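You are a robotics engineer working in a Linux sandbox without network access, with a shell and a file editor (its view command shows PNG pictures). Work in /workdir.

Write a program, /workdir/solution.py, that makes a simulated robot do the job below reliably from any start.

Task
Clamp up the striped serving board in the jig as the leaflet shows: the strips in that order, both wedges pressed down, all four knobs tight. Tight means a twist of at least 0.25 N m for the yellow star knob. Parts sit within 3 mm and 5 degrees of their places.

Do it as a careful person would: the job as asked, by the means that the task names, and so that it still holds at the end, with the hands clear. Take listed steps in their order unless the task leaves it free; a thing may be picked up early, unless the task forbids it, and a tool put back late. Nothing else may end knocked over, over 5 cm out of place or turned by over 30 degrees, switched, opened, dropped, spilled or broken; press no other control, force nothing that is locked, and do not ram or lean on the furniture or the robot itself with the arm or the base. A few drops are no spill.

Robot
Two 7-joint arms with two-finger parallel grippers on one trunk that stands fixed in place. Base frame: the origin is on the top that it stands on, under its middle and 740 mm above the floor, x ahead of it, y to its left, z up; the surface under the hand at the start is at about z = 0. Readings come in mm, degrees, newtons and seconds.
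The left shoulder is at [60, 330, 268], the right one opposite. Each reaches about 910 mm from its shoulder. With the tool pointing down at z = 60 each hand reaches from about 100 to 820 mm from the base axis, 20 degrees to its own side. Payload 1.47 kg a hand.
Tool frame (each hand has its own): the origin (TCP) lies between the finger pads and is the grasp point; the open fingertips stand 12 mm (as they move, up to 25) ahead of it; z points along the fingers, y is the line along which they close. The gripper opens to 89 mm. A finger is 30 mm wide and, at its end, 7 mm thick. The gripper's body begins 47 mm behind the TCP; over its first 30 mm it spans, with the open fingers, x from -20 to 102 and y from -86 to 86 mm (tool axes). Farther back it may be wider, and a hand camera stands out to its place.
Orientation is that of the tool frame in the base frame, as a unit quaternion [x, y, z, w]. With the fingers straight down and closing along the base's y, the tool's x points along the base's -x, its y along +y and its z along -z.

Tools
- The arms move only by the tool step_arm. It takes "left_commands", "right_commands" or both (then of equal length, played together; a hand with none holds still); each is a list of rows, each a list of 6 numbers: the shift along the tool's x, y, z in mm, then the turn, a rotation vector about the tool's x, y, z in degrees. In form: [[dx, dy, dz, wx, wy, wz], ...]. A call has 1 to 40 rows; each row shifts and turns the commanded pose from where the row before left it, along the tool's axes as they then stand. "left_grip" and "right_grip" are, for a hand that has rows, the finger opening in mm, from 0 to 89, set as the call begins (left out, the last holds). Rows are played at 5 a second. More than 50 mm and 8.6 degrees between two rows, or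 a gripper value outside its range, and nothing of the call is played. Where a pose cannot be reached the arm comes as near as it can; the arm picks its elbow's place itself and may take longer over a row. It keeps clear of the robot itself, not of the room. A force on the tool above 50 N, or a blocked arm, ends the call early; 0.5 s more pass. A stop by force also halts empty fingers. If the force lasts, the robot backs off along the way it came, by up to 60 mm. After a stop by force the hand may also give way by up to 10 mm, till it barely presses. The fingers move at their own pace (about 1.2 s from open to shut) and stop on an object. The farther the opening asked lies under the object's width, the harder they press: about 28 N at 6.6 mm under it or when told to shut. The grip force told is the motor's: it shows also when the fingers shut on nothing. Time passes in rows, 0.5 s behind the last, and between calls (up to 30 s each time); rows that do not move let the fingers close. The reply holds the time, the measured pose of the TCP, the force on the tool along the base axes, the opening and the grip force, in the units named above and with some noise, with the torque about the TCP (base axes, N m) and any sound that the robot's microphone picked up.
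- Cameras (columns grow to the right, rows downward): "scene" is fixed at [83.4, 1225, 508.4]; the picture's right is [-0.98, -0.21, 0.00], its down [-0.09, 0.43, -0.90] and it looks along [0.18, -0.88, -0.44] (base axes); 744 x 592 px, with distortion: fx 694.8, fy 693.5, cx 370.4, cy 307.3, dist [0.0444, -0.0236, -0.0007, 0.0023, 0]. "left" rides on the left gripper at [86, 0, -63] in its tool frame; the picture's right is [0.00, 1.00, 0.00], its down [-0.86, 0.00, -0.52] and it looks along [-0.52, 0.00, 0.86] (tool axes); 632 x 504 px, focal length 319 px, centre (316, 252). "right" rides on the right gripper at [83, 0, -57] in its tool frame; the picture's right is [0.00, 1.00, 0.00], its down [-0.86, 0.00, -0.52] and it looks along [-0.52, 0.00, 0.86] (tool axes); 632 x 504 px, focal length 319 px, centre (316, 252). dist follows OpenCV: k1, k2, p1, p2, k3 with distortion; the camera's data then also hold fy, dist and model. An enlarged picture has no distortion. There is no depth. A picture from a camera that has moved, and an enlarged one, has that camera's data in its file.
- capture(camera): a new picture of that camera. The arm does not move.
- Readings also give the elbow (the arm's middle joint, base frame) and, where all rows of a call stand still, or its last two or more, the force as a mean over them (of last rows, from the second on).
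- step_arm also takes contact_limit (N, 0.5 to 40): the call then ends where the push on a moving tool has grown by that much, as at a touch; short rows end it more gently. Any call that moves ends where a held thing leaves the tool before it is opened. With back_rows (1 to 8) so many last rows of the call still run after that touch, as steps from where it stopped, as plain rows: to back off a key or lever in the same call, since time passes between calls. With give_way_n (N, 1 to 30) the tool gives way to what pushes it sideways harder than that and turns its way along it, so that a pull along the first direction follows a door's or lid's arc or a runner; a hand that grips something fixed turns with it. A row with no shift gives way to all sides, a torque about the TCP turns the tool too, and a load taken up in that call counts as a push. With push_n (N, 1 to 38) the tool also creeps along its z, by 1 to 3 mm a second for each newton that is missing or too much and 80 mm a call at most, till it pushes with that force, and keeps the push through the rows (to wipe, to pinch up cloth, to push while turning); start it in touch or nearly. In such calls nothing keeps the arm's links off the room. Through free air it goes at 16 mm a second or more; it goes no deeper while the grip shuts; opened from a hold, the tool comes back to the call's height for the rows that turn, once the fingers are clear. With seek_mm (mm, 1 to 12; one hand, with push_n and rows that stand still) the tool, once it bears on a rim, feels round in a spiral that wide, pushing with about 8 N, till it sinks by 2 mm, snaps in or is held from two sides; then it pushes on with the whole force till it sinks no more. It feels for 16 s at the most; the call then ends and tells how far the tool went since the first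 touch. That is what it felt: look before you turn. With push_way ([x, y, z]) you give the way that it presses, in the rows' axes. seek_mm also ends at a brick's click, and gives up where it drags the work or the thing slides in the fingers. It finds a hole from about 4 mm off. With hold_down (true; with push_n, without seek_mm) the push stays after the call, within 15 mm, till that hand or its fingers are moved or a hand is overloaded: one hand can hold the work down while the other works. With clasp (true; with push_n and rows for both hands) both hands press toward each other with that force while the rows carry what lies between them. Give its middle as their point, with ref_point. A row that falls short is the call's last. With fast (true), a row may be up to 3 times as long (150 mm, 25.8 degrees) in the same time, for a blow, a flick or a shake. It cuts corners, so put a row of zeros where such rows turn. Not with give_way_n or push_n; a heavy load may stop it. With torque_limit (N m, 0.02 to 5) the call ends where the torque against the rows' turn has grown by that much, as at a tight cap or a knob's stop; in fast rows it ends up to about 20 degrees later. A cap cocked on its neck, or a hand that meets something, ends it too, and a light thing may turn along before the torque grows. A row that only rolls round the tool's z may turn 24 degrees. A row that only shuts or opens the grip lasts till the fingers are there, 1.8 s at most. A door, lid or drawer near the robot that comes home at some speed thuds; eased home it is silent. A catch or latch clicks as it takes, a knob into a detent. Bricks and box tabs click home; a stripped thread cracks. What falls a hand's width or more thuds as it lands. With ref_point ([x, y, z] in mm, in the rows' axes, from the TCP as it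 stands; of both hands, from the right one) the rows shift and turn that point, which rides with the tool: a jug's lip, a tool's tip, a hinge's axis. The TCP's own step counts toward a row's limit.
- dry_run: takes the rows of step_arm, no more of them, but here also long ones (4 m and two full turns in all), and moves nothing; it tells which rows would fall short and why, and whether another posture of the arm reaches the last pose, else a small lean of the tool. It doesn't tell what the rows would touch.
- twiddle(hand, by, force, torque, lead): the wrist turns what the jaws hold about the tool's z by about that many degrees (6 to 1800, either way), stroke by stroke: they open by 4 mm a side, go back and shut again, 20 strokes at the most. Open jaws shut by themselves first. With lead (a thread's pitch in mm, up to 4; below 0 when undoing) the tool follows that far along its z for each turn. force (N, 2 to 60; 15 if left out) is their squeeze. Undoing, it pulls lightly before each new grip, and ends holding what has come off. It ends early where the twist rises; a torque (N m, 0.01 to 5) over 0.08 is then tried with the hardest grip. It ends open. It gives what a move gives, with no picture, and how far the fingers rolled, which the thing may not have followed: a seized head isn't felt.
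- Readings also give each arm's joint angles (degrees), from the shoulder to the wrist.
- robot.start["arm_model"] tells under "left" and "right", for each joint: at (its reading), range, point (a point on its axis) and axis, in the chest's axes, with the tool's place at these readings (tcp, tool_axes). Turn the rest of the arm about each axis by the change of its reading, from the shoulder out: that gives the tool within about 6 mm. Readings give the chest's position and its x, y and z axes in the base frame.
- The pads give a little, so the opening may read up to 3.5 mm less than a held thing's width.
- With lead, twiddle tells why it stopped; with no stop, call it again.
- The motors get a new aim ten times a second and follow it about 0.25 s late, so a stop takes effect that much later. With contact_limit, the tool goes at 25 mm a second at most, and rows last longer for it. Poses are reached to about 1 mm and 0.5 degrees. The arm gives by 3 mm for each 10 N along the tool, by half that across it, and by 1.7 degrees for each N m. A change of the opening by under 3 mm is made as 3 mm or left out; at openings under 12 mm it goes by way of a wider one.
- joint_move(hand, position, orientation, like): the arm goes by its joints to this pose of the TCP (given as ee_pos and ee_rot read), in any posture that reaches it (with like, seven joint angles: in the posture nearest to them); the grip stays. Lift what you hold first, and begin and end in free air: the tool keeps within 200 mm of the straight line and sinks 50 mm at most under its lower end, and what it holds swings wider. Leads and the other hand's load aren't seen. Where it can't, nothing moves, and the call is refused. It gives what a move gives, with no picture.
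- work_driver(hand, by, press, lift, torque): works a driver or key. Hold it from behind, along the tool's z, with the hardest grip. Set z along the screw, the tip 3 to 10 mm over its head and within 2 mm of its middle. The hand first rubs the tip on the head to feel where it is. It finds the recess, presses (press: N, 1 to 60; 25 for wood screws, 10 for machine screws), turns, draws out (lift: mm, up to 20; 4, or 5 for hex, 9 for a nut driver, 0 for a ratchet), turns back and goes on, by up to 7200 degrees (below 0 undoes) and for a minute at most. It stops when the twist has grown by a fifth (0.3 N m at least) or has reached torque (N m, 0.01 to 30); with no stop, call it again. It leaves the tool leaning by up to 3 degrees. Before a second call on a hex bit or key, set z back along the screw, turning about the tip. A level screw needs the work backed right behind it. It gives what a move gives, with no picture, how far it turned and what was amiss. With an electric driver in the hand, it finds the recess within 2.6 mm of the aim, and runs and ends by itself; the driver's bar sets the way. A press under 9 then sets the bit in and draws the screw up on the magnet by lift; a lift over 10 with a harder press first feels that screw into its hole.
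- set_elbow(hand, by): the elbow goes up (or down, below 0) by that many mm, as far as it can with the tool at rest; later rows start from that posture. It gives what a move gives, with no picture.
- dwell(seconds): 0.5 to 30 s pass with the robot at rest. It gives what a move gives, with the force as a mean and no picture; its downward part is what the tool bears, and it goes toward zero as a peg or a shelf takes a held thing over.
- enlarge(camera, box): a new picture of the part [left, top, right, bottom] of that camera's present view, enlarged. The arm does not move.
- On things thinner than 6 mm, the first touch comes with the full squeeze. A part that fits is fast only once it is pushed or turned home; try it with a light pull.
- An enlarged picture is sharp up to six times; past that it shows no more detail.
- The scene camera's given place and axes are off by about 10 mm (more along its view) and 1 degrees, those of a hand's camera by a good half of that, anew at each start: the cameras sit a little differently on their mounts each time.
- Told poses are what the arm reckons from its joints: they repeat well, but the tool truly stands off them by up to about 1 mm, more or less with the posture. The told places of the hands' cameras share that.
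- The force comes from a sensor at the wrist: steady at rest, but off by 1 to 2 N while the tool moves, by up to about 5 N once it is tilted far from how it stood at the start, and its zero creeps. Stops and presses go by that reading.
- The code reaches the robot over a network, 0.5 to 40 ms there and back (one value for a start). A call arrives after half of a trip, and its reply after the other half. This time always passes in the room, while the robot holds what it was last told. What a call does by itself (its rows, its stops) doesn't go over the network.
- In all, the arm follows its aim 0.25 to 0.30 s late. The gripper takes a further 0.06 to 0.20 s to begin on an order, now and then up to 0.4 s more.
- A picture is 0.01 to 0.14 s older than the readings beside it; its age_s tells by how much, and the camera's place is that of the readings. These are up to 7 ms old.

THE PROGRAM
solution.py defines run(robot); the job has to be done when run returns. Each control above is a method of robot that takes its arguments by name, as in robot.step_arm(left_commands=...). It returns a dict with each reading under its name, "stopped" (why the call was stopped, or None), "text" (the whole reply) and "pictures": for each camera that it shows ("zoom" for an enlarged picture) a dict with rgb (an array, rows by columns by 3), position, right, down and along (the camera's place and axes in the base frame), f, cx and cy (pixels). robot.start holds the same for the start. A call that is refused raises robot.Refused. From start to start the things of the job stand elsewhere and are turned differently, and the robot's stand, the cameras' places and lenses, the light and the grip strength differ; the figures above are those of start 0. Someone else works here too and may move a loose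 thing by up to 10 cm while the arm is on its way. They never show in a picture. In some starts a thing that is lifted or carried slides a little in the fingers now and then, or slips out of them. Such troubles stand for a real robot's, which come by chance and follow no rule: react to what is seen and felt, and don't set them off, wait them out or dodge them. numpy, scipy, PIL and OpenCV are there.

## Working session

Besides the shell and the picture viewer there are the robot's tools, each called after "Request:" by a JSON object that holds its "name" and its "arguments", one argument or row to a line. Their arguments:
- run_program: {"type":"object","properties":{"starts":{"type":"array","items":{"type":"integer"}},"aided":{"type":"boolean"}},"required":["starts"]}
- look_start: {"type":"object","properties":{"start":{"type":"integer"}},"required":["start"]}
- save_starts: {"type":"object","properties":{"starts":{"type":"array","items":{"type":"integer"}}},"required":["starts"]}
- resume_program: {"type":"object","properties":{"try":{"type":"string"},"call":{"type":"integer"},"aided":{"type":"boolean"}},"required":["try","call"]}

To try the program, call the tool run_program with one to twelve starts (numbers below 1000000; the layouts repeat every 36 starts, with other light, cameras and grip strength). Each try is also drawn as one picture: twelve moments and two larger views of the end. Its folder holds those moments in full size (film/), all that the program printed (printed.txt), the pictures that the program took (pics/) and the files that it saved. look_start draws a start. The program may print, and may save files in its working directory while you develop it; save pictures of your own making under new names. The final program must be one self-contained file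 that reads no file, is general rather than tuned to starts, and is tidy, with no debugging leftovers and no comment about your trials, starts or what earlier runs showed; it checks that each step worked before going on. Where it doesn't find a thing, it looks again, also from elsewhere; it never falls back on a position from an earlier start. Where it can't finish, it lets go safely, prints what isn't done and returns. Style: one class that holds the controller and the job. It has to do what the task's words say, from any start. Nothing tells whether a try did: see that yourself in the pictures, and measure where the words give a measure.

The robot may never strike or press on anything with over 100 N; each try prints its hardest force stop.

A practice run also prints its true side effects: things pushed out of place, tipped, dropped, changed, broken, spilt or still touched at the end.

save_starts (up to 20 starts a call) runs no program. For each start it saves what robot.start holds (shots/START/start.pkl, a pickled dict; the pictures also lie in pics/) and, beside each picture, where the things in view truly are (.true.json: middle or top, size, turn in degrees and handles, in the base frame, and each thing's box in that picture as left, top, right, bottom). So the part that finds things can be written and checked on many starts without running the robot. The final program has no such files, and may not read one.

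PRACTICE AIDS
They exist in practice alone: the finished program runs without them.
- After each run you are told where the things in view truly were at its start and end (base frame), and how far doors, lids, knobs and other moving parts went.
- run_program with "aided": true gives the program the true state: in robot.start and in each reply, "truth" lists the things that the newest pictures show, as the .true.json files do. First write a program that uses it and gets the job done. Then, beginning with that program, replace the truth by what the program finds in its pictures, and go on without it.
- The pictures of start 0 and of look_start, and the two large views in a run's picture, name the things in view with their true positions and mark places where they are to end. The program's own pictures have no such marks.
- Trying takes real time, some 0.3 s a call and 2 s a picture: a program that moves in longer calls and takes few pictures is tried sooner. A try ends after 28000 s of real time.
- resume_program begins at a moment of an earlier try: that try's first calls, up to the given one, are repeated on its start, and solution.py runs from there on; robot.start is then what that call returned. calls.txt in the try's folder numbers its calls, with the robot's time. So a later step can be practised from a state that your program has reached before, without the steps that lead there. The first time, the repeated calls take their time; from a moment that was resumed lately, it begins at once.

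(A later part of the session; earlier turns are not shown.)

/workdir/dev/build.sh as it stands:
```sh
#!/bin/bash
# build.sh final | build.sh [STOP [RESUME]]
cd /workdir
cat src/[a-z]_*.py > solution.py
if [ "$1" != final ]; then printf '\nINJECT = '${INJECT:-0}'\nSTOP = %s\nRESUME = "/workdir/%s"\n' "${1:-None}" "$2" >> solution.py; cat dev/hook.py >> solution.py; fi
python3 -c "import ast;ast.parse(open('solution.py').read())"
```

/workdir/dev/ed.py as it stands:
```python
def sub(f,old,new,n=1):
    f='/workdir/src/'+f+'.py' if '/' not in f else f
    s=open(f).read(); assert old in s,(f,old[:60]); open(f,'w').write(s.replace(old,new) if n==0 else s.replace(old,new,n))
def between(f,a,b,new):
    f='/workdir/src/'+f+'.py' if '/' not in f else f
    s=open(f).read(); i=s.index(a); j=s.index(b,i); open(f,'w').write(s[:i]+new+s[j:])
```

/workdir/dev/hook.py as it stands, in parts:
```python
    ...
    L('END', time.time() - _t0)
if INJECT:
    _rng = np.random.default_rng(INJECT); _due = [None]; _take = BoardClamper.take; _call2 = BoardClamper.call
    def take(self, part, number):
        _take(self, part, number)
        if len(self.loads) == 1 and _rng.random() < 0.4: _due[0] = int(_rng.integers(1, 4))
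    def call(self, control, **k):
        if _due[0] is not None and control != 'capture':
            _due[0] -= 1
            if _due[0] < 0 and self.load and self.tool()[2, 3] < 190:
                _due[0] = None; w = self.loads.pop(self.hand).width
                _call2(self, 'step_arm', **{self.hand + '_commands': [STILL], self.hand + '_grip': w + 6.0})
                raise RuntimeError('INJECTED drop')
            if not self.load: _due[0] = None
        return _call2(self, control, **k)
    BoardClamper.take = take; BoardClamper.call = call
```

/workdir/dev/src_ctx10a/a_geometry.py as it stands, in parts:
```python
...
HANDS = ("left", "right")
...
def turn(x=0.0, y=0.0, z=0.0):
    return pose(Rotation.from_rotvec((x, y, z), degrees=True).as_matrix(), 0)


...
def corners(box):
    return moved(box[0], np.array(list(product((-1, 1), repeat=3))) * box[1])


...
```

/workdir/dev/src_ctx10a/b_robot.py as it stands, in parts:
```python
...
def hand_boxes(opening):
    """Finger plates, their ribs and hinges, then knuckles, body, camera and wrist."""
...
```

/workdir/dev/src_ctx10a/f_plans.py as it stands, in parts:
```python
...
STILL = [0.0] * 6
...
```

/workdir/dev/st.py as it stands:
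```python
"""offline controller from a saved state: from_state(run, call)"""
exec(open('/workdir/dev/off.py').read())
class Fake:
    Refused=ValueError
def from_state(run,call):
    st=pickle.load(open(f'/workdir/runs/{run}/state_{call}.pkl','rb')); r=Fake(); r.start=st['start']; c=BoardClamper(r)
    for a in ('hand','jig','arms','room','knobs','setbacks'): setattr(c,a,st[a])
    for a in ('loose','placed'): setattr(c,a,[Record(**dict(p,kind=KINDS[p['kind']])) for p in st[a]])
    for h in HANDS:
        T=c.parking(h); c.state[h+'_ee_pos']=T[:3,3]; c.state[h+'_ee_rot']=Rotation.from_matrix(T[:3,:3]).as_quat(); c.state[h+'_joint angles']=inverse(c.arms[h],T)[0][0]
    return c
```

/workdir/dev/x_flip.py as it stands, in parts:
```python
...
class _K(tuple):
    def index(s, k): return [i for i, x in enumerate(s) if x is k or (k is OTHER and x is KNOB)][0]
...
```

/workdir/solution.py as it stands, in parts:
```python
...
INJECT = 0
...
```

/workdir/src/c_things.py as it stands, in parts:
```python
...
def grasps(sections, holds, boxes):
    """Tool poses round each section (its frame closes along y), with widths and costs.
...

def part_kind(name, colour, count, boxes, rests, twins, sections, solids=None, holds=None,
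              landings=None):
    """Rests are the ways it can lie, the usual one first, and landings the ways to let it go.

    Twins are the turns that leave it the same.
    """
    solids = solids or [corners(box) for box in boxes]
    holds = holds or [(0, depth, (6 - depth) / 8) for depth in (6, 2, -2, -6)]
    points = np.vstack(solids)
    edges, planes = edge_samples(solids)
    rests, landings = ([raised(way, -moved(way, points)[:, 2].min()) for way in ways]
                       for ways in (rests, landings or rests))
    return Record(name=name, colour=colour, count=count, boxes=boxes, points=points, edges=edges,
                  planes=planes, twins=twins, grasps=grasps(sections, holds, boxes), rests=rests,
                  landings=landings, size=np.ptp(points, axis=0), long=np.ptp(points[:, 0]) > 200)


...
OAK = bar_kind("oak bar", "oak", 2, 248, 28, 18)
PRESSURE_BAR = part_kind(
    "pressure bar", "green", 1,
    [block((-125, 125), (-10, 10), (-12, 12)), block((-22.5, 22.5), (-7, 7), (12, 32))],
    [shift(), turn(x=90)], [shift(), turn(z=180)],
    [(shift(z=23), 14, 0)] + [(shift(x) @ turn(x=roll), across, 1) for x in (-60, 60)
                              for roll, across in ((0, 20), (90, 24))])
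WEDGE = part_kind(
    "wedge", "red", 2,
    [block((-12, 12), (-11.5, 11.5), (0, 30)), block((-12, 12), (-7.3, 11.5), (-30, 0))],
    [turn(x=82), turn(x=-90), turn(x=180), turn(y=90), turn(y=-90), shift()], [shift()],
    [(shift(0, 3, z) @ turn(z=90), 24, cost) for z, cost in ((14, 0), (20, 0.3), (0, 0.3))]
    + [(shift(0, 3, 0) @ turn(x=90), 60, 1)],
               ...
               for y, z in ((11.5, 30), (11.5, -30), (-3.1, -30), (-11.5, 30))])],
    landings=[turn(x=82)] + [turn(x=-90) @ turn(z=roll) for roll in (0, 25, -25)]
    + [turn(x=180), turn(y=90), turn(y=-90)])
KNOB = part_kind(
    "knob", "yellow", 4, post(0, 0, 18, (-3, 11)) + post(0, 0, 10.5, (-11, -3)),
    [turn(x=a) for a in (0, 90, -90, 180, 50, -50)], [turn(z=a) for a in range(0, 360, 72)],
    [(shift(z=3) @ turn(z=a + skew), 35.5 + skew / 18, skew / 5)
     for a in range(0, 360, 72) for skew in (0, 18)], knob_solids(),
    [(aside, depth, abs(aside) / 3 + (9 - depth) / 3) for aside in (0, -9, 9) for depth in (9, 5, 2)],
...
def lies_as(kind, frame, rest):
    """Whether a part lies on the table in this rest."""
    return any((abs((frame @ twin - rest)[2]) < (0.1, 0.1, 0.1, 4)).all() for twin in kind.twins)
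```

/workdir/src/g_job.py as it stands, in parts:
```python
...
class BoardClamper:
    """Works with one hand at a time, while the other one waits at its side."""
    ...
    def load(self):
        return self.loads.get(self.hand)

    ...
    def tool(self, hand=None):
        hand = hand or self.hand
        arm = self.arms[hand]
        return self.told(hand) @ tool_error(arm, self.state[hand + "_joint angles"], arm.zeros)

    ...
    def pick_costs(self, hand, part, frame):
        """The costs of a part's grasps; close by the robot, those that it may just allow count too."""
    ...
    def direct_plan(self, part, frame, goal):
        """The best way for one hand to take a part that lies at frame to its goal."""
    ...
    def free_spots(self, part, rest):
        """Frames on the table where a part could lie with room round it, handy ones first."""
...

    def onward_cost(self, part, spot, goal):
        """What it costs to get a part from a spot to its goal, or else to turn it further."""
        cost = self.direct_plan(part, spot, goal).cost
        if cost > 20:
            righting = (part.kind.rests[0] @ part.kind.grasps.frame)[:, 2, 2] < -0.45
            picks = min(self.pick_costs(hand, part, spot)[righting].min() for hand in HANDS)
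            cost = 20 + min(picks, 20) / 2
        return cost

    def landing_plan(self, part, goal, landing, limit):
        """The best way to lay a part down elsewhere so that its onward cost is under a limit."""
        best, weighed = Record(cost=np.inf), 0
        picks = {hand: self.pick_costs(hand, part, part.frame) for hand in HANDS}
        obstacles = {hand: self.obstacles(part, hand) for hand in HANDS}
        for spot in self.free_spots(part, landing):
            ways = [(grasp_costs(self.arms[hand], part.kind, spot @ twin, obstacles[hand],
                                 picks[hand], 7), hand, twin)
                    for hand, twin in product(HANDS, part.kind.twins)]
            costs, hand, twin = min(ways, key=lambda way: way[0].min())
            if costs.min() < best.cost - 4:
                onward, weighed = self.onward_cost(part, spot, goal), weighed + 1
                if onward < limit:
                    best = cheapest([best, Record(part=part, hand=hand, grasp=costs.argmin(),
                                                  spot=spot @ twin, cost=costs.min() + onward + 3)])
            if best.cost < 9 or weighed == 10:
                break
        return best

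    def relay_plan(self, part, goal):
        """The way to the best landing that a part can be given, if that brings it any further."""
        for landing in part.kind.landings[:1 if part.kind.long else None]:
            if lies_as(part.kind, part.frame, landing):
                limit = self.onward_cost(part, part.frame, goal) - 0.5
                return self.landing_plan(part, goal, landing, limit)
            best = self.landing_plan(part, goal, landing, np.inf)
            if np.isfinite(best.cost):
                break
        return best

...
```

```bash
cd /workdir && cat > /tmp/e.py <<'EOF'
exec(open('/workdir/dev/ed.py').read())
sub('c_things','''    landings=[turn(x=82)] + [turn(x=-90) @ turn(z=roll) for roll in (0, 25, -25)]
    + [turn(x=180), turn(y=90), turn(y=-90)])''','''    landings=[turn(x=82), turn(x=90) @ turn(z=25), turn(x=90) @ turn(z=-25), turn(x=180),
              turn(x=-90), turn(y=90), turn(y=-90)])''')
EOF
python3 /tmp/e.py; (timeout 550 python3 dev/t_rests.py WEDGE 1 15 0 4 22 > /tmp/w1.txt 2>&1 &) ; timeout 550 python3 dev/t_rests.py WEDGE 2 27 28 23 9 > /tmp/w2.txt 2>&1; sleep 5; cat /tmp/w1.txt /tmp/w2.txt
```

```text
15 rest 1 table l29/45-45 w24(280,-40 up[ 0.  0. -1.]) l13/45-53 w24(250,-40 up[0.  1.  0.1]) direct4/52 14s
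15 rest 2 table r14/45-53 w24(340,-10 up[0.  1.  0.1]) direct4/37 6s
15 rest 3 table r13/30-35 w60(340,-40 up[-0.4  0.9  0. ]) direct4/37 6s
15 rest 4 table l25/0-0 w60(310,-10 up[1. 0. 0.]) l13/30-35 w60(310,-10 up[0.4 0.9 0. ]) direct5/37 12s
15 rest 5 table direct1/0 0s
0 rest 1 table r30/45-45 w24(340,-70 up[ 0.  0. -1.]) aside30/0 19s
0 rest 2 board l13/45-53 w24(400,-40 up[0.  1.  0.1]) direct4/37 7s
0 rest 3 table r25/0-0 w60(340,-40 up[-1.  0.  0.]) r13/30-35 w60(400,-40 up[-0.4  0.9  0. ]) direct5/37 14s
0 rest 4 table r13/30-35 w60(310,-40 up[0.4 0.9 0. ]) direct5/37 7s
0 rest 5 table direct1/0 1s
4 rest 1 board direct5/45 0s
4 rest 2 table r24/0-0 w24(340,37 up[ 0.  0. -1.]) l14/45-53 w24(250,7 up[0.  1.  0.1]) direct4/37 16s
4 rest 3 table r12/15-50 w60(220,37 up[-0.4  0.9  0. ]) direct4/37 6s
4 rest 4 table r13/30-35 w60(250,37 up[0.4 0.9 0. ]) r8/7-7 w24(340,37 up[0.  1.  0.1]) direct5/37 9s
4 rest 5 table direct0/0 0s
22 rest 1 table direct7/45 0s
22 rest 2 table r24/0-0 w24(190,80 up[ 0.  0. -1.]) aside30/0 19s
27 rest 1 board l30/45-45 w24(340,22 up[ 0.  0. -1.]) r14/45-53 w24(280,-8 up[0.  1.  0.1]) direct4/37 13s
27 rest 2 table aside30/0 9s
27 rest 3 board l13/30-35 w60(250,52 up[-0.4  0.9  0. ]) direct5/37 7s
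27 rest 4 table r14/30-35 w60(220,52 up[0.4 0.9 0. ]) direct6/37 6s
27 rest 5 table direct0/0 1s
28 rest 1 table r30/45-45 w24(250,-182 up[ 0.  0. -1.]) r14/45-53 w24(220,-92 up[0.  1.  0.1]) direct4/37 11s
28 rest 2 table r24/0-0 w24(250,118 up[ 0.  0. -1.]) r14/45-53 w24(220,-92 up[0.  1.  0.1]) direct4/37 15s
28 rest 3 table r13/30-35 w60(280,148 up[-0.4  0.9  0. ]) direct5/37 7s
28 rest 4 table r13/15-50 w60(310,148 up[0.4 0.9 0. ]) direct5/37 7s
28 rest 5 table direct1/0 0s
23 rest 1 board r29/45-45 w24(220,-79 up[ 0.  0. -1.]) l13/45-53 w24(250,-139 up[0.  1.  0.1]) direct5/37 14s
23 rest 2 table r14/45-53 w24(340,191 up[0.  1.  0.1]) direct5/37 6s
23 rest 3 table r13/30-35 w60(220,-139 up[-0.4  0.9  0. ]) direct6/37 7s
23 rest 4 table r14/30-35 w60(220,-169 up[0.4 0.9 0. ]) direct5/37 7s
23 rest 5 table direct2/30 0s
9 rest 1 table l9/0-0 w24(190,-50 up[ 0. -1.  0.]) direct6/45 5s
9 rest 2 board l13/45-53 w24(400,190 up[0.  1.  0.1]) direct4/37 5s
9 rest 3 table r14/15-50 w60(340,190 up[-0.4  0.9  0. ]) direct4/37 7s
9 rest 4 table r13/30-35 w60(340,190 up[0.4 0.9 0. ]) direct5/37 6s
9 rest 5 table direct0/0 0s
```

```bash
cd /workdir && cat > /tmp/e.py <<'EOF'
exec(open('/workdir/dev/ed.py').read())
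sub('c_things','''def part_kind(name''','''def landing_grasps(grips, landing, twins):
    """Which of the grasps can set their part down on the table in this landing."""
    tools = landing @ np.array(twins)[:, None] @ grips.frame
    good = tools[..., 2, 2] < -0.56
    for width in np.unique(grips.width):
        points = np.vstack([corners(box) for box in hand_boxes(width + 7)])
        lowest = (tools[..., 2, :3] @ points.T).min(-1) + tools[..., 2, 3]
        good &= (lowest > 1.5) | (grips.width != width)
    return good.any(0)


def part_kind(name''')
sub('g_job','''    def onward_cost(self, part, spot, goal):
        """What it costs to get a part from a spot to its goal, or else to turn it further."""
        cost = self.direct_plan(part, spot, goal).cost
        if cost > 20:
            righting = (part.kind.rests[0] @ part.kind.grasps.frame)[:, 2, 2] < -0.45
            picks = min(self.pick_costs(hand, part, spot)[righting].min() for hand in HANDS)
            cost = 20 + min(picks, 20) / 2
        return cost
''','''    def onward_cost(self, part, spot, goal, number):
        """What it costs to get a part from a spot to its goal, or else to an earlier landing."""
        kind, cost = part.kind, self.direct_plan(part, spot, goal).cost
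        if cost > 20 and number:
            righting = np.any([landing_grasps(kind.grasps, landing, kind.twins)
                               for landing in kind.landings[:number]], 0)
            picks = min(self.pick_costs(hand, part, spot)[righting].min(initial=20) for hand in HANDS)
            cost = 20 + picks / 2
        return cost
''')
sub('g_job','''    def landing_plan(self, part, goal, landing, limit):
        """The best way to lay a part down elsewhere so that its onward cost is under a limit."""''','''    def landing_plan(self, part, goal, number, limit):
        """The best way to give a part this landing elsewhere, at an onward cost under a limit."""''')
sub('g_job','self.free_spots(part, landing)','self.free_spots(part, part.kind.landings[number])')
sub('g_job','self.onward_cost(part, spot, goal), weighed + 1','self.onward_cost(part, spot, goal, number), weighed + 1')
sub('g_job','''        for landing in part.kind.landings[:1 if part.kind.long else None]:
            if lies_as(part.kind, part.frame, landing):
                limit = self.onward_cost(part, part.frame, goal) - 0.5
                return self.landing_plan(part, goal, landing, limit)
            best = self.landing_plan(part, goal, landing, np.inf)
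''','''        for number, landing in enumerate(part.kind.landings[:1 if part.kind.long else None]):
            if lies_as(part.kind, part.frame, landing):
                limit = self.onward_cost(part, part.frame, goal, number) - 0.5
                return self.landing_plan(part, goal, number, limit)
            best = self.landing_plan(part, goal, number, np.inf)
''')
EOF
python3 /tmp/e.py; (timeout 560 python3 dev/t_rests.py WEDGE 1 15 0 4 22 > /tmp/w1.txt 2>&1 &) ; timeout 560 python3 dev/t_rests.py WEDGE 2 27 28 23 9 > /tmp/w2.txt 2>&1; sleep 25; cat /tmp/w1.txt /tmp/w2.txt | grep -v "rest 5" | sed 's/up\[[^]]*\]//g'
```

```text
15 rest 1 table l30/45-45 w24(280,-40 ) l13/45-53 w24(250,-40 ) direct4/52 13s
15 rest 2 table r14/45-53 w24(340,-10 ) direct4/37 5s
15 rest 3 table r13/30-35 w60(340,-40 ) direct4/37 7s
15 rest 4 table l25/0-0 w60(310,-10 ) l13/30-35 w60(310,-10 ) direct5/37 12s
0 rest 1 table l39/45-45 w24(280,-10 ) r25/0-0 w24(340,-10 ) l13/45-53 w24(400,-40 ) direct4/37 23s
0 rest 2 board l13/45-53 w24(400,-40 ) direct4/37 5s
0 rest 3 table r25/0-0 w60(400,-40 ) l13/15-50 w60(340,-70 ) direct5/37 13s
0 rest 4 table r13/30-35 w60(310,-40 ) direct5/37 7s
4 rest 1 board direct5/45 0s
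4 rest 2 table r25/0-0 w24(340,37 ) l14/45-53 w24(250,7 ) direct4/37 14s
4 rest 3 table r12/15-50 w60(220,37 ) direct4/37 6s
4 rest 4 table r13/30-35 w60(250,37 ) r8/7-7 w24(340,37 ) direct5/37 7s
22 rest 1 table direct7/45 0s
22 rest 2 table r25/0-0 w24(190,-40 ) r13/45-53 w24(400,-190 ) direct4/37 12s
22 rest 3 table l25/0-0 w60(340,-190 ) l13/45-20 w60(340,-190 ) direct5/37 13s
22 rest 4 table l13/30-35 w60(190,-70 ) direct4/37 8s
27 rest 1 board l30/45-45 w24(340,22 ) r14/45-53 w24(280,-8 ) direct4/37 12s
27 rest 2 table r25/0-0 w24(250,52 ) l13/45-53 w24(250,-8 ) direct5/37 14s
27 rest 3 board l13/30-35 w60(250,52 ) direct5/37 7s
27 rest 4 table r14/30-35 w60(220,52 ) direct6/37 6s
28 rest 1 table r31/45-45 w24(250,-182 ) r14/45-53 w24(220,-92 ) direct4/37 11s
28 rest 2 table r25/0-0 w24(250,118 ) r14/45-53 w24(220,-92 ) direct4/37 13s
28 rest 3 table r13/30-35 w60(280,148 ) direct5/37 7s
28 rest 4 table r13/15-50 w60(310,148 ) direct5/37 7s
23 rest 1 board r30/45-45 w24(220,-79 ) l13/45-53 w24(250,-139 ) direct5/37 14s
23 rest 2 table r14/45-53 w24(340,191 ) direct5/37 6s
23 rest 3 table r13/30-35 w60(220,-139 ) direct6/37 7s
23 rest 4 table r14/30-35 w60(220,-169 ) direct5/37 6s
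9 rest 1 table l9/0-0 w24(190,-50 ) direct6/45 5s
9 rest 2 board l13/45-53 w24(400,190 ) direct4/37 4s
9 rest 3 table r14/15-50 w60(340,190 ) direct4/37 7s
9 rest 4 table r13/30-35 w60(340,190 ) direct5/37 6s
```

```bash
cd /workdir && python3 - <<'EOF'
s=open('dev/hook.py').read()
i=s.index('if INJECT:')
s=s[:i]+'''if INJECT:
    _due = [None]; _take = BoardClamper.take; _call2 = BoardClamper.call; _rng = []; _drops = []
    def take(self, part, number):
        if not _rng: _rng.append(np.random.default_rng([INJECT, int(abs(self.jig[:2, 3]).sum() * 100)]))
        _take(self, part, number); k = self.load.kind
        chance = 0.55 if k is WEDGE else 0.5 if k is KNOB else 0.4 if k is PRESSURE_BAR else 0.3 if k is OAK else 0.15
        if len(self.loads) == 1 and _drops.count(k.name) < 2 and len(_drops) < 7 and _rng[0].random() < chance: _due[0] = int(_rng[0].integers(1, 5))
    def call(self, control, **k):
        if _due[0] is not None and control != 'capture':
            _due[0] -= 1
            if _due[0] < 0 and self.load and self.tool()[2, 3] < 190:
                _due[0] = None; load = self.loads.pop(self.hand); _drops.append(load.kind.name)
                _call2(self, 'step_arm', **{self.hand + '_commands': [STILL], self.hand + '_grip': load.width + 6.0})
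                raise RuntimeError('INJECTED drop')
            if not self.load: _due[0] = None
        return _call2(self, control, **k)
    BoardClamper.take = take; BoardClamper.call = call
'''
s=s.replace('> 4800','> 5000')
open('dev/hook.py','w').write(s)
EOF
INJECT=1 dev/build.sh
(timeout 3000 python3 dev/t_rests.py KNOB 1 15 0 27 > /tmp/k1.txt 2>&1 &)
```

```text
(no output)
```

Request:
{"name": "run_program", "arguments": {
  "starts": [31,32,33,35,27,15,3,6,21,34],
  "aided": true
}}

```text
start 31: the program ran to its end; ended at 2102 s after 1098 calls; force stops 0; side effects: none; picture: runs/038_start31/film.png
truly, at the start (base frame, mm): clamping jig middle [387.0, -50.0, 40.0], turned -90.0 degrees; cherry strip middle [375.0, 254.0, 13.0], turned 4.0 degrees; narrow maple strip middle [339.0, -250.0, 13.0], turned -178.0 degrees; walnut strip middle [349.0, 149.0, 13.0], turned -3.0 degrees; wide maple strip middle [368.0, 310.0, 13.0], turned -1.0 degrees; walnut strip middle [401.0, 414.0, 13.0], turned 24.0 degrees; narrow maple strip middle [338.0, 208.0, 13.0], turned -1.0 degrees; cherry strip middle [376.0, -297.0, 13.0], turned -4.0 degrees; pressure bar middle [351.0, -350.0, 22.0], turned 0.0 degrees; wedge middle [129.0, -235.0, 7.0], turned 91.0 degrees; oak clamping bar middle [291.0, -409.0, 9.0], turned -92.0 degrees; wedge middle [139.0, -114.0, 7.0], turned 122.0 degrees; oak clamping bar middle [344.0, -515.0, 9.0], turned -65.0 degrees; yellow star knob middle [202.0, 316.0, 11.0], turned -47.0 degrees; yellow star knob middle [145.0, 199.0, 11.0], turned -135.0 degrees; yellow star knob middle [192.0, -30.0, 11.0], turned -126.0 degrees
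truly, at the end (base frame, mm): clamping jig middle [386.0, -50.0, 40.0], turned -90.0 degrees; cherry strip middle [467.0, -50.0, 40.0], turned -90.0 degrees; narrow maple strip middle [371.0, -51.0, 40.0], turned 90.0 degrees; walnut strip middle [432.0, -51.0, 40.0], turned 90.0 degrees; wide maple strip middle [409.0, -51.0, 40.0], turned -90.0 degrees; walnut strip middle [387.0, -51.0, 40.0], turned -90.0 degrees; narrow maple strip middle [448.0, -51.0, 40.0], turned 90.0 degrees; cherry strip middle [352.0, -50.0, 40.0], turned 90.0 degrees; pressure bar middle [330.0, -50.0, 50.0], turned 90.0 degrees; wedge middle [308.0, 0.0, 59.0], turned -90.0 degrees; oak clamping bar middle [387.0, -147.0, 62.0], turned -90.0 degrees; wedge middle [308.0, -100.0, 59.0], turned -90.0 degrees; oak clamping bar middle [385.0, 48.0, 62.0], turned 90.0 degrees; yellow star knob middle [494.0, -147.0, 82.0], turned -179.0 degrees; yellow star knob middle [494.0, 47.0, 82.0], turned 70.0 degrees; yellow star knob middle [278.0, 47.0, 82.0], turned -5.0 degrees
Laying strip 1: INJECTED drop.
Laying strip 1: INJECTED drop.
Laying strip 5: the walnut strip isn't where it was seen.
Laying strip 5: INJECTED drop.
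Setting a wedge: INJECTED drop.
Setting a wedge: INJECTED drop.
Laying an oak bar: INJECTED drop.
Laying an oak bar: INJECTED drop.

start 32: the program ran to its end; ended at 2625 s after 1301 calls; force stops 0; side effects: none; picture: runs/038_start32/film.png
truly, at the start (base frame, mm): clamping jig middle [319.0, -17.0, 40.0], turned 89.0 degrees; cherry strip middle [305.0, 316.0, 13.0], turned -2.0 degrees; narrow maple strip middle [332.0, -205.0, 13.0], turned -3.0 degrees; walnut strip middle [95.0, 75.0, 13.0], turned 81.0 degrees; wide maple strip middle [326.0, 369.0, 13.0], turned -1.0 degrees; walnut strip middle [347.0, 480.0, 13.0], turned -172.0 degrees; narrow maple strip middle [121.0, 230.0, 13.0], turned -2.0 degrees; cherry strip middle [421.0, -281.0, 13.0], turned 166.0 degrees; pressure bar middle [339.0, -519.0, 22.0], turned -168.0 degrees; wedge middle [335.0, 254.0, 7.0], turned 6.0 degrees; oak clamping bar middle [392.0, -360.0, 9.0], turned -89.0 degrees; wedge middle [81.0, -132.0, 7.0], turned -46.0 degrees; oak clamping bar middle [271.0, -429.0, 9.0], turned -91.0 degrees; yellow star knob middle [407.0, 262.0, 11.0], turned -175.0 degrees; yellow star knob middle [169.0, 178.0, 11.0], turned 71.0 degrees; yellow star knob middle [225.0, -329.0, 11.0], turned 152.0 degrees
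truly, at the end (base frame, mm): clamping jig middle [317.0, -20.0, 40.0], turned 89.0 degrees; cherry strip middle [352.0, -20.0, 41.0], turned 89.0 degrees; narrow maple strip middle [255.0, -17.0, 40.0], turned 89.0 degrees; walnut strip middle [271.0, -17.0, 40.0], turned -91.0 degrees; wide maple strip middle [294.0, -19.0, 40.0], turned 89.0 degrees; walnut strip middle [317.0, -21.0, 40.0], turned 89.0 degrees; narrow maple strip middle [333.0, -21.0, 41.0], turned 89.0 degrees; cherry strip middle [236.0, -17.0, 40.0], turned -91.0 degrees; pressure bar middle [374.0, -21.0, 50.0], turned -91.0 degrees; wedge middle [394.0, -71.0, 59.0], turned 89.0 degrees; oak clamping bar middle [316.0, -117.0, 62.0], turned -91.0 degrees; wedge middle [397.0, 29.0, 59.0], turned 89.0 degrees; oak clamping bar middle [321.0, 77.0, 62.0], turned -92.0 degrees; yellow star knob middle [207.0, -114.0, 82.0], turned -1.0 degrees; yellow star knob middle [212.0, 80.0, 82.0], turned 118.0 degrees; yellow star knob middle [428.0, 75.0, 82.0], turned 63.0 degrees
Laying strip 2: INJECTED drop.
Laying strip 4: INJECTED drop.
Setting a wedge: INJECTED drop.
Setting a wedge: INJECTED drop.
Laying an oak bar: INJECTED drop.
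Starting a knob: INJECTED drop.
Starting a knob: INJECTED drop.

start 33: the program ran to its end; ended at 2005 s after 1047 calls; force stops 0; side effects: none; picture: runs/038_start33/film.png
truly, at the start (base frame, mm): clamping jig middle [421.0, -47.0, 40.0], turned 73.0 degrees; cherry strip middle [421.0, 246.0, 13.0], turned -2.0 degrees; narrow maple strip middle [409.0, -271.0, 13.0], turned -3.0 degrees; walnut strip middle [370.0, 155.0, 13.0], turned 0.0 degrees; wide maple strip middle [353.0, 312.0, 13.0], turned 0.0 degrees; walnut strip middle [384.0, 402.0, 13.0], turned 6.0 degrees; narrow maple strip middle [275.0, 202.0, 13.0], turned -180.0 degrees; cherry strip middle [389.0, -317.0, 13.0], turned 0.0 degrees; pressure bar middle [358.0, -359.0, 22.0], turned 1.0 degrees; wedge middle [199.0, -339.0, 7.0], turned 4.0 degrees; wedge middle [146.0, -107.0, 7.0], turned -156.0 degrees; yellow star knob middle [64.0, 69.0, 11.0], turned 93.0 degrees; yellow star knob middle [121.0, -226.0, 11.0], turned 168.0 degrees; yellow star knob middle [155.0, 25.0, 11.0], turned 98.0 degrees; yellow star knob middle [218.0, 33.0, 11.0], turned 15.0 degrees; serving board leaflet middle [711.0, -38.0, 133.0], turned -91.0 degrees
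truly, at the end (base frame, mm): clamping jig middle [421.0, -47.0, 40.0], turned 73.0 degrees; cherry strip middle [343.0, -24.0, 40.0], turned -107.0 degrees; narrow maple strip middle [436.0, -51.0, 40.0], turned 73.0 degrees; walnut strip middle [377.0, -33.0, 40.0], turned -107.0 degrees; wide maple strip middle [398.0, -41.0, 40.0], turned -107.0 degrees; walnut strip middle [421.0, -47.0, 40.0], turned 73.0 degrees; narrow maple strip middle [361.0, -30.0, 40.0], turned -107.0 degrees; cherry strip middle [454.0, -57.0, 40.0], turned -107.0 degrees; pressure bar middle [475.0, -64.0, 50.0], turned -107.0 degrees; wedge middle [481.0, -117.0, 59.0], turned 73.0 degrees; oak clamping bar middle [449.0, 46.0, 62.0], turned -106.0 degrees; wedge middle [510.0, -22.0, 59.0], turned 73.0 degrees; oak clamping bar middle [393.0, -141.0, 62.0], turned -107.0 degrees; yellow star knob middle [552.0, 15.0, 82.0], turned -120.0 degrees; yellow star knob middle [345.0, 77.0, 82.0], turned -153.0 degrees; yellow star knob middle [496.0, -171.0, 82.0], turned -102.0 degrees
Laying strip 2: INJECTED drop.
Laying strip 3: INJECTED drop.
Laying strip 5: the walnut strip isn't where it was seen.
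Setting a wedge: INJECTED drop.
Setting a wedge: INJECTED drop.
Starting a knob: INJECTED drop.

start 35: the program ran to its end; ended at 2467 s after 1268 calls; force stops 0; side effects: none; picture: runs/038_start35/film.png
truly, at the start (base frame, mm): clamping jig middle [387.0, -50.0, 40.0], turned -90.0 degrees; cherry strip middle [410.0, 257.0, 13.0], turned -178.0 degrees; narrow maple strip middle [373.0, -240.0, 13.0], turned -3.0 degrees; walnut strip middle [355.0, 144.0, 13.0], turned 1.0 degrees; wide maple strip middle [448.0, 496.0, 13.0], turned -18.0 degrees; walnut strip middle [512.0, 327.0, 13.0], turned 177.0 degrees; narrow maple strip middle [349.0, 202.0, 13.0], turned -2.0 degrees; cherry strip middle [289.0, -298.0, 13.0], turned -2.0 degrees; pressure bar middle [315.0, -357.0, 22.0], turned -6.0 degrees; wedge middle [85.0, -125.0, 7.0], turned 114.0 degrees; oak clamping bar middle [411.0, -428.0, 9.0], turned -88.0 degrees; wedge middle [212.0, -44.0, 7.0], turned 5.0 degrees; oak clamping bar middle [274.0, -524.0, 9.0], turned -75.0 degrees; yellow star knob middle [134.0, 35.0, 11.0], turned 154.0 degrees; yellow star knob middle [106.0, 135.0, 11.0], turned 65.0 degrees; yellow star knob middle [104.0, -48.0, 11.0], turned 30.0 degrees
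truly, at the end (base frame, mm): clamping jig middle [387.0, -49.0, 40.0], turned -90.0 degrees; cherry strip middle [468.0, -47.0, 40.0], turned 90.0 degrees; narrow maple strip middle [371.0, -49.0, 40.0], turned -90.0 degrees; walnut strip middle [433.0, -48.0, 40.0], turned -90.0 degrees; wide maple strip middle [410.0, -50.0, 40.0], turned -90.0 degrees; walnut strip middle [387.0, -49.0, 40.0], turned -90.0 degrees; narrow maple strip middle [449.0, -48.0, 40.0], turned 90.0 degrees; cherry strip middle [352.0, -49.0, 40.0], turned 90.0 degrees; pressure bar middle [330.0, -49.0, 50.0], turned 90.0 degrees; wedge middle [309.0, -99.0, 59.0], turned -90.0 degrees; oak clamping bar middle [387.0, 48.0, 62.0], turned -90.0 degrees; wedge middle [308.0, 1.0, 59.0], turned -90.0 degrees; oak clamping bar middle [388.0, -145.0, 62.0], turned -90.0 degrees; yellow star knob middle [494.0, 49.0, 82.0], turned -103.0 degrees; yellow star knob middle [278.0, 48.0, 82.0], turned -112.0 degrees; yellow star knob middle [279.0, -146.0, 82.0], turned 121.0 degrees
Laying strip 1: the cherry strip isn't where it was seen.
Laying strip 3: INJECTED drop.
Laying strip 4: the fingers didn't shut on the wide maple strip.
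Laying strip 6: INJECTED drop.
Laying strip 7: INJECTED drop.
Laying the pressure bar: INJECTED drop.
Laying the pressure bar: INJECTED drop.
Setting a wedge: INJECTED drop.
Setting a wedge: INJECTED drop.

start 27: the program ran to its end; ended at 2429 s after 1238 calls; force stops 1, the hardest at 50 N; side effects: none; picture: runs/038_start27/film.png
truly, at the start (base frame, mm): clamping jig middle [440.0, 232.0, 40.0], turned 90.0 degrees; cherry strip middle [370.0, 560.0, 13.0], turned 0.0 degrees; narrow maple strip middle [274.0, -277.0, 13.0], turned -7.0 degrees; walnut strip middle [414.0, 483.0, 13.0], turned 19.0 degrees; wide maple strip middle [398.0, 607.0, 13.0], turned -1.0 degrees; walnut strip middle [418.0, 750.0, 13.0], turned -165.0 degrees; narrow maple strip middle [424.0, 659.0, 13.0], turned -4.0 degrees; cherry strip middle [152.0, -84.0, 13.0], turned 75.0 degrees; pressure bar middle [351.0, -70.0, 22.0], turned 2.0 degrees; wedge middle [234.0, 248.0, 7.0], turned 72.0 degrees; oak clamping bar middle [355.0, -123.0, 9.0], turned -87.0 degrees; wedge middle [370.0, -5.0, 7.0], turned -143.0 degrees; oak clamping bar middle [368.0, -179.0, 9.0], turned -89.0 degrees; yellow star knob middle [212.0, 369.0, 11.0], turned -123.0 degrees; yellow star knob middle [125.0, 84.0, 11.0], turned -23.0 degrees; yellow star knob middle [150.0, 403.0, 11.0], turned -98.0 degrees
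truly, at the end (base frame, mm): clamping jig middle [438.0, 228.0, 40.0], turned 90.0 degrees; cherry strip middle [473.0, 228.0, 41.0], turned -90.0 degrees; narrow maple strip middle [454.0, 228.0, 41.0], turned -90.0 degrees; walnut strip middle [392.0, 228.0, 40.0], turned 90.0 degrees; wide maple strip middle [415.0, 228.0, 41.0], turned -90.0 degrees; walnut strip middle [438.0, 230.0, 41.0], turned 90.0 degrees; narrow maple strip middle [376.0, 228.0, 40.0], turned -90.0 degrees; cherry strip middle [357.0, 228.0, 40.0], turned -90.0 degrees; pressure bar middle [495.0, 228.0, 50.0], turned 90.0 degrees; wedge middle [516.0, 279.0, 59.0], turned 90.0 degrees; oak clamping bar middle [438.0, 325.0, 62.0], turned -90.0 degrees; wedge middle [516.0, 179.0, 59.0], turned 90.0 degrees; oak clamping bar middle [438.0, 131.0, 62.0], turned -90.0 degrees; yellow star knob middle [546.0, 326.0, 82.0], turned -74.0 degrees; yellow star knob middle [330.0, 131.0, 82.0], turned 145.0 degrees; yellow star knob middle [546.0, 132.0, 82.0], turned -73.0 degrees
Laying strip 1: INJECTED drop.
Laying strip 5: INJECTED drop.
Laying strip 5: INJECTED drop.
Starting a knob: INJECTED drop.
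Starting a knob: INJECTED drop.

start 15: the program ran to its end; ended at 2323 s after 1222 calls; force stops 1, the hardest at 50 N; side effects: none; picture: runs/038_start15/film.png
truly, at the start (base frame, mm): clamping jig middle [387.0, -250.0, 40.0], turned -90.0 degrees; cherry strip middle [352.0, 55.0, 13.0], turned -3.0 degrees; narrow maple strip middle [446.0, -463.0, 13.0], turned -2.0 degrees; walnut strip middle [361.0, -60.0, 13.0], turned -6.0 degrees; wide maple strip middle [382.0, 125.0, 13.0], turned -3.0 degrees; walnut strip middle [465.0, 238.0, 13.0], turned -154.0 degrees; narrow maple strip middle [372.0, -12.0, 13.0], turned 1.0 degrees; cherry strip middle [358.0, -516.0, 13.0], turned 2.0 degrees; pressure bar middle [361.0, -570.0, 22.0], turned 1.0 degrees; wedge middle [95.0, -100.0, 7.0], turned -117.0 degrees; oak clamping bar middle [429.0, -621.0, 9.0], turned -94.0 degrees; wedge middle [466.0, -766.0, 7.0], turned -92.0 degrees; oak clamping bar middle [370.0, -675.0, 9.0], turned -90.0 degrees; yellow star knob middle [101.0, -24.0, 11.0], turned -127.0 degrees; yellow star knob middle [144.0, -517.0, 11.0], turned 155.0 degrees; yellow star knob middle [197.0, -219.0, 11.0], turned -139.0 degrees
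truly, at the end (base frame, mm): clamping jig middle [388.0, -250.0, 40.0], turned -90.0 degrees; cherry strip middle [469.0, -248.0, 40.0], turned -90.0 degrees; narrow maple strip middle [450.0, -249.0, 40.0], turned -90.0 degrees; walnut strip middle [434.0, -250.0, 40.0], turned -90.0 degrees; wide maple strip middle [411.0, -249.0, 40.0], turned 90.0 degrees; walnut strip middle [388.0, -250.0, 40.0], turned 90.0 degrees; narrow maple strip middle [372.0, -251.0, 40.0], turned -90.0 degrees; cherry strip middle [353.0, -249.0, 40.0], turned 90.0 degrees; pressure bar middle [331.0, -249.0, 50.0], turned -90.0 degrees; wedge middle [310.0, -300.0, 59.0], turned -90.0 degrees; oak clamping bar middle [387.0, -347.0, 62.0], turned -90.0 degrees; wedge middle [309.0, -200.0, 59.0], turned -90.0 degrees; oak clamping bar middle [387.0, -152.0, 62.0], turned 90.0 degrees; yellow star knob middle [496.0, -346.0, 82.0], turned 85.0 degrees; yellow star knob middle [495.0, -152.0, 82.0], turned 55.0 degrees; yellow star knob middle [280.0, -347.0, 82.0], turned 39.0 degrees
Laying strip 1: the part slipped out of the fingers.
Laying strip 4: INJECTED drop.
Laying the pressure bar: INJECTED drop.
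Setting a wedge: INJECTED drop.
Setting a wedge: INJECTED drop.
Setting a wedge: the part slipped out of the fingers.
Laying an oak bar: INJECTED drop.
Laying an oak bar: INJECTED drop.
Starting a knob: INJECTED drop.

start 3: the program ran to its end; ended at 1771 s after 956 calls; force stops 0; side effects: none; picture: runs/038_start3/film.png
truly, at the start (base frame, mm): clamping jig middle [387.0, 150.0, 40.0], turned -90.0 degrees; cherry strip middle [345.0, 452.0, 13.0], turned 3.0 degrees; narrow maple strip middle [398.0, -32.0, 13.0], turned 5.0 degrees; walnut strip middle [342.0, 350.0, 13.0], turned 2.0 degrees; wide maple strip middle [446.0, 524.0, 13.0], turned 8.0 degrees; walnut strip middle [371.0, 600.0, 13.0], turned 177.0 degrees; narrow maple strip middle [273.0, 389.0, 13.0], turned 178.0 degrees; cherry strip middle [400.0, -91.0, 13.0], turned 5.0 degrees; pressure bar middle [356.0, -159.0, 22.0], turned -6.0 degrees; wedge middle [184.0, 214.0, 7.0], turned -54.0 degrees; oak clamping bar middle [432.0, -217.0, 9.0], turned -87.0 degrees; wedge middle [115.0, -160.0, 7.0], turned -139.0 degrees; oak clamping bar middle [316.0, -318.0, 9.0], turned -79.0 degrees; yellow star knob middle [160.0, 310.0, 11.0], turned 22.0 degrees; yellow star knob middle [56.0, 154.0, 11.0], turned 51.0 degrees; yellow star knob middle [157.0, 119.0, 11.0], turned -130.0 degrees
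truly, at the end (base frame, mm): clamping jig middle [387.0, 150.0, 40.0], turned -90.0 degrees; cherry strip middle [352.0, 151.0, 41.0], turned -90.0 degrees; narrow maple strip middle [449.0, 150.0, 40.0], turned -90.0 degrees; walnut strip middle [387.0, 151.0, 41.0], turned 90.0 degrees; wide maple strip middle [410.0, 150.0, 41.0], turned 90.0 degrees; walnut strip middle [433.0, 151.0, 41.0], turned 90.0 degrees; narrow maple strip middle [371.0, 151.0, 41.0], turned 90.0 degrees; cherry strip middle [468.0, 152.0, 40.0], turned 90.0 degrees; pressure bar middle [330.0, 151.0, 50.0], turned 90.0 degrees; wedge middle [313.0, 101.0, 59.0], turned 90.0 degrees; oak clamping bar middle [387.0, 247.0, 62.0], turned 90.0 degrees; wedge middle [308.0, 201.0, 59.0], turned -90.0 degrees; oak clamping bar middle [387.0, 54.0, 62.0], turned 90.0 degrees; yellow star knob middle [160.0, 310.0, 11.0], turned 22.0 degrees; yellow star knob middle [278.0, 247.0, 83.0], turned -89.0 degrees; yellow star knob middle [279.0, 53.0, 84.0], turned 39.0 degrees
Laying strip 5: the fingers met something.
Laying the pressure bar: INJECTED drop.
Laying the pressure bar: INJECTED drop.
Setting a wedge: INJECTED drop.
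Setting a wedge: the part slipped out of the fingers.
Setting a wedge: INJECTED drop.
Laying an oak bar: INJECTED drop.
Starting a knob: INJECTED drop.
Starting a knob: the arm fell short.
Starting a knob: the arm fell short.
Starting a knob: neither hand gets there.
Starting a knob: neither hand gets there.
Starting a knob: neither hand gets there.
Starting a knob: neither hand gets there.
Starting a knob: neither hand gets there.
Starting a knob: neither hand gets there.
Starting a knob: neither hand gets there.
Starting a knob: neither hand gets there.
Not done: starting a knob; running a knob down; running a knob down; pressing a wedge again; pressing a wedge again; tightening the knobs

start 6: the program ran to its end; ended at 1792 s after 889 calls; force stops 0; side effects: none; picture: runs/038_start6/film.png
truly, at the start (base frame, mm): clamping jig middle [387.0, -150.0, 40.0], turned -90.0 degrees; cherry strip middle [446.0, 321.0, 13.0], turned -162.0 degrees; narrow maple strip middle [399.0, -353.0, 13.0], turned 8.0 degrees; walnut strip middle [398.0, 51.0, 13.0], turned 5.0 degrees; wide maple strip middle [429.0, 188.0, 13.0], turned 0.0 degrees; walnut strip middle [123.0, 134.0, 13.0], turned 97.0 degrees; narrow maple strip middle [384.0, 127.0, 13.0], turned -4.0 degrees; cherry strip middle [327.0, -405.0, 13.0], turned 0.0 degrees; pressure bar middle [523.0, -452.0, 22.0], turned -177.0 degrees; wedge middle [139.0, -204.0, 7.0], turned 56.0 degrees; oak clamping bar middle [366.0, -686.0, 9.0], turned -91.0 degrees; wedge middle [215.0, -162.0, 7.0], turned 0.0 degrees; oak clamping bar middle [291.0, -568.0, 9.0], turned -102.0 degrees; yellow star knob middle [176.0, -62.0, 11.0], turned 139.0 degrees; yellow star knob middle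 [213.0, 73.0, 11.0], turned -93.0 degrees; yellow star knob middle [53.0, -248.0, 11.0], turned -162.0 degrees
truly, at the end (base frame, mm): clamping jig middle [387.0, -150.0, 40.0], turned -90.0 degrees; cherry strip middle [352.0, -151.0, 41.0], turned 90.0 degrees; narrow maple strip middle [371.0, -150.0, 41.0], turned -90.0 degrees; walnut strip middle [387.0, -150.0, 41.0], turned 90.0 degrees; wide maple strip middle [410.0, -150.0, 41.0], turned -90.0 degrees; walnut strip middle [433.0, -150.0, 41.0], turned 90.0 degrees; narrow maple strip middle [449.0, -149.0, 40.0], turned -90.0 degrees; cherry strip middle [468.0, -151.0, 40.0], turned -90.0 degrees; pressure bar middle [330.0, -149.0, 50.0], turned 90.0 degrees; wedge middle [309.0, -100.0, 59.0], turned -90.0 degrees; oak clamping bar middle [388.0, -52.0, 62.0], turned -90.0 degrees; wedge middle [309.0, -200.0, 59.0], turned -90.0 degrees; oak clamping bar middle [386.0, -246.0, 62.0], turned -90.0 degrees; yellow star knob middle [279.0, -53.0, 83.0], turned -111.0 degrees; yellow star knob middle [495.0, -54.0, 82.0], turned -39.0 degrees; yellow star knob middle [279.0, -247.0, 84.0], turned 3.0 degrees
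Laying strip 2: INJECTED drop.
Laying strip 3: INJECTED drop.
Setting a wedge: INJECTED drop.
Setting a wedge: INJECTED drop.
Laying an oak bar: INJECTED drop.
Starting a knob: INJECTED drop.
Starting a knob: the arm fell short.
Starting a knob: the arm fell short.
Starting a knob: neither hand gets there.
Starting a knob: neither hand gets there.
Starting a knob: neither hand gets there.
Starting a knob: neither hand gets there.
Starting a knob: neither hand gets there.
Starting a knob: neither hand gets there.
Starting a knob: neither hand gets there.
Starting a knob: neither hand gets there.
Starting a knob: neither hand gets there.
Starting a knob: neither hand gets there.
Not done: starting a knob; running a knob down; running a knob down; pressing a wedge again; pressing a wedge again; tightening the knobs

start 21: the program ran to its end; ended at 2930 s after 1680 calls; force stops 1, the hardest at 50 N; side effects: none; picture: runs/038_start21/film.png
truly, at the start (base frame, mm): clamping jig middle [387.0, 250.0, 40.0], turned -90.0 degrees; cherry strip middle [392.0, 513.0, 13.0], turned 4.0 degrees; narrow maple strip middle [370.0, 40.0, 13.0], turned 0.0 degrees; walnut strip middle [373.0, 445.0, 13.0], turned 6.0 degrees; wide maple strip middle [402.0, 605.0, 13.0], turned 2.0 degrees; walnut strip middle [460.0, 735.0, 13.0], turned -40.0 degrees; narrow maple strip middle [151.0, 506.0, 13.0], turned 105.0 degrees; cherry strip middle [377.0, -8.0, 13.0], turned 3.0 degrees; pressure bar middle [370.0, -60.0, 22.0], turned 0.0 degrees; wedge middle [410.0, 72.0, 7.0], turned -95.0 degrees; oak clamping bar middle [382.0, -101.0, 9.0], turned -90.0 degrees; wedge middle [144.0, 256.0, 7.0], turned 2.0 degrees; oak clamping bar middle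 [408.0, -276.0, 9.0], turned -134.0 degrees; yellow star knob middle [215.0, 244.0, 11.0], turned 116.0 degrees; yellow star knob middle [206.0, 15.0, 11.0], turned 111.0 degrees; wedge stand middle [210.0, 125.0, 15.0], turned -90.0 degrees
truly, at the end (base frame, mm): clamping jig middle [387.0, 249.0, 40.0], turned -90.0 degrees; cherry strip middle [468.0, 249.0, 40.0], turned 90.0 degrees; narrow maple strip middle [449.0, 250.0, 40.0], turned 90.0 degrees; walnut strip middle [388.0, 249.0, 40.0], turned -90.0 degrees; wide maple strip middle [411.0, 249.0, 40.0], turned 90.0 degrees; walnut strip middle [434.0, 250.0, 40.0], turned -90.0 degrees; narrow maple strip middle [372.0, 250.0, 40.0], turned -90.0 degrees; cherry strip middle [353.0, 249.0, 40.0], turned 90.0 degrees; pressure bar middle [331.0, 248.0, 50.0], turned -90.0 degrees; wedge middle [309.0, 199.0, 59.0], turned -90.0 degrees; oak clamping bar middle [388.0, 153.0, 62.0], turned -90.0 degrees; wedge middle [309.0, 300.0, 59.0], turned -90.0 degrees; oak clamping bar middle [388.0, 347.0, 62.0], turned 90.0 degrees; yellow star knob middle [279.0, 152.0, 82.0], turned -99.0 degrees; yellow star knob middle [495.0, 152.0, 82.0], turned 155.0 degrees; yellow star knob middle [280.0, 346.0, 82.0], turned 133.0 degrees
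Laying strip 3: the part slipped out of the fingers.
Setting a wedge: INJECTED drop.
Setting a wedge: the wedge isn't where it was seen.
Laying an oak bar: INJECTED drop.
Laying an oak bar: the oak bar doesn't go in.
Laying an oak bar: INJECTED drop.
Laying an oak bar: the oak bar doesn't go in.
Laying an oak bar: the oak bar doesn't go in.
Laying an oak bar: the oak bar doesn't go in.
Laying an oak bar: neither hand gets there.
Laying an oak bar: the part slipped out of the fingers.
Starting a knob: INJECTED drop.
Starting a knob: INJECTED drop.

start 34: the program ran to its end; ended at 2467 s after 1161 calls; force stops 1, the hardest at 50 N; side effects: none; picture: runs/038_start34/film.png
truly, at the start (base frame, mm): clamping jig middle [437.0, 297.0, 40.0], turned 177.0 degrees; cherry strip middle [306.0, 558.0, 13.0], turned -2.0 degrees; narrow maple strip middle [370.0, 40.0, 13.0], turned 0.0 degrees; walnut strip middle [391.0, 460.0, 13.0], turned -1.0 degrees; wide maple strip middle [334.0, 613.0, 13.0], turned 4.0 degrees; walnut strip middle [489.0, 667.0, 13.0], turned 178.0 degrees; narrow maple strip middle [374.0, 498.0, 13.0], turned 1.0 degrees; cherry strip middle [385.0, 94.0, 13.0], turned -7.0 degrees; pressure bar middle [394.0, -5.0, 22.0], turned -6.0 degrees; wedge middle [128.0, 76.0, 7.0], turned -97.0 degrees; oak clamping bar middle [385.0, -106.0, 9.0], turned -88.0 degrees; wedge middle [53.0, 132.0, 7.0], turned 69.0 degrees; oak clamping bar middle [342.0, -223.0, 9.0], turned 111.0 degrees; yellow star knob middle [178.0, 422.0, 11.0], turned 149.0 degrees; yellow star knob middle [148.0, 500.0, 11.0], turned -90.0 degrees; yellow star knob middle [174.0, 263.0, 11.0], turned 150.0 degrees
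truly, at the end (base frame, mm): clamping jig middle [435.0, 298.0, 40.0], turned 178.0 degrees; cherry strip middle [437.0, 332.0, 40.0], turned 178.0 degrees; narrow maple strip middle [434.0, 236.0, 40.0], turned 178.0 degrees; walnut strip middle [436.0, 298.0, 40.0], turned -2.0 degrees; wide maple strip middle [435.0, 275.0, 40.0], turned 178.0 degrees; walnut strip middle [434.0, 252.0, 40.0], turned -2.0 degrees; narrow maple strip middle [436.0, 313.0, 40.0], turned -2.0 degrees; cherry strip middle [433.0, 217.0, 40.0], turned 178.0 degrees; pressure bar middle [438.0, 354.0, 50.0], turned 178.0 degrees; wedge middle [388.0, 373.0, 59.0], turned -2.0 degrees; oak clamping bar middle [533.0, 294.0, 62.0], turned 178.0 degrees; wedge middle [488.0, 374.0, 59.0], turned 178.0 degrees; oak clamping bar middle [338.0, 300.0, 62.0], turned 178.0 degrees; yellow star knob middle [528.0, 186.0, 82.0], turned -93.0 degrees; yellow star knob middle [536.0, 402.0, 82.0], turned 150.0 degrees; yellow star knob middle [342.0, 409.0, 82.0], turned 33.0 degrees
Laying strip 4: INJECTED drop.
Laying strip 7: the cherry strip isn't where it was seen.
Laying the pressure bar: INJECTED drop.
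Setting a wedge: INJECTED drop.
Setting a wedge: INJECTED drop.
Starting a knob: INJECTED drop.
Starting a knob: INJECTED drop.
```

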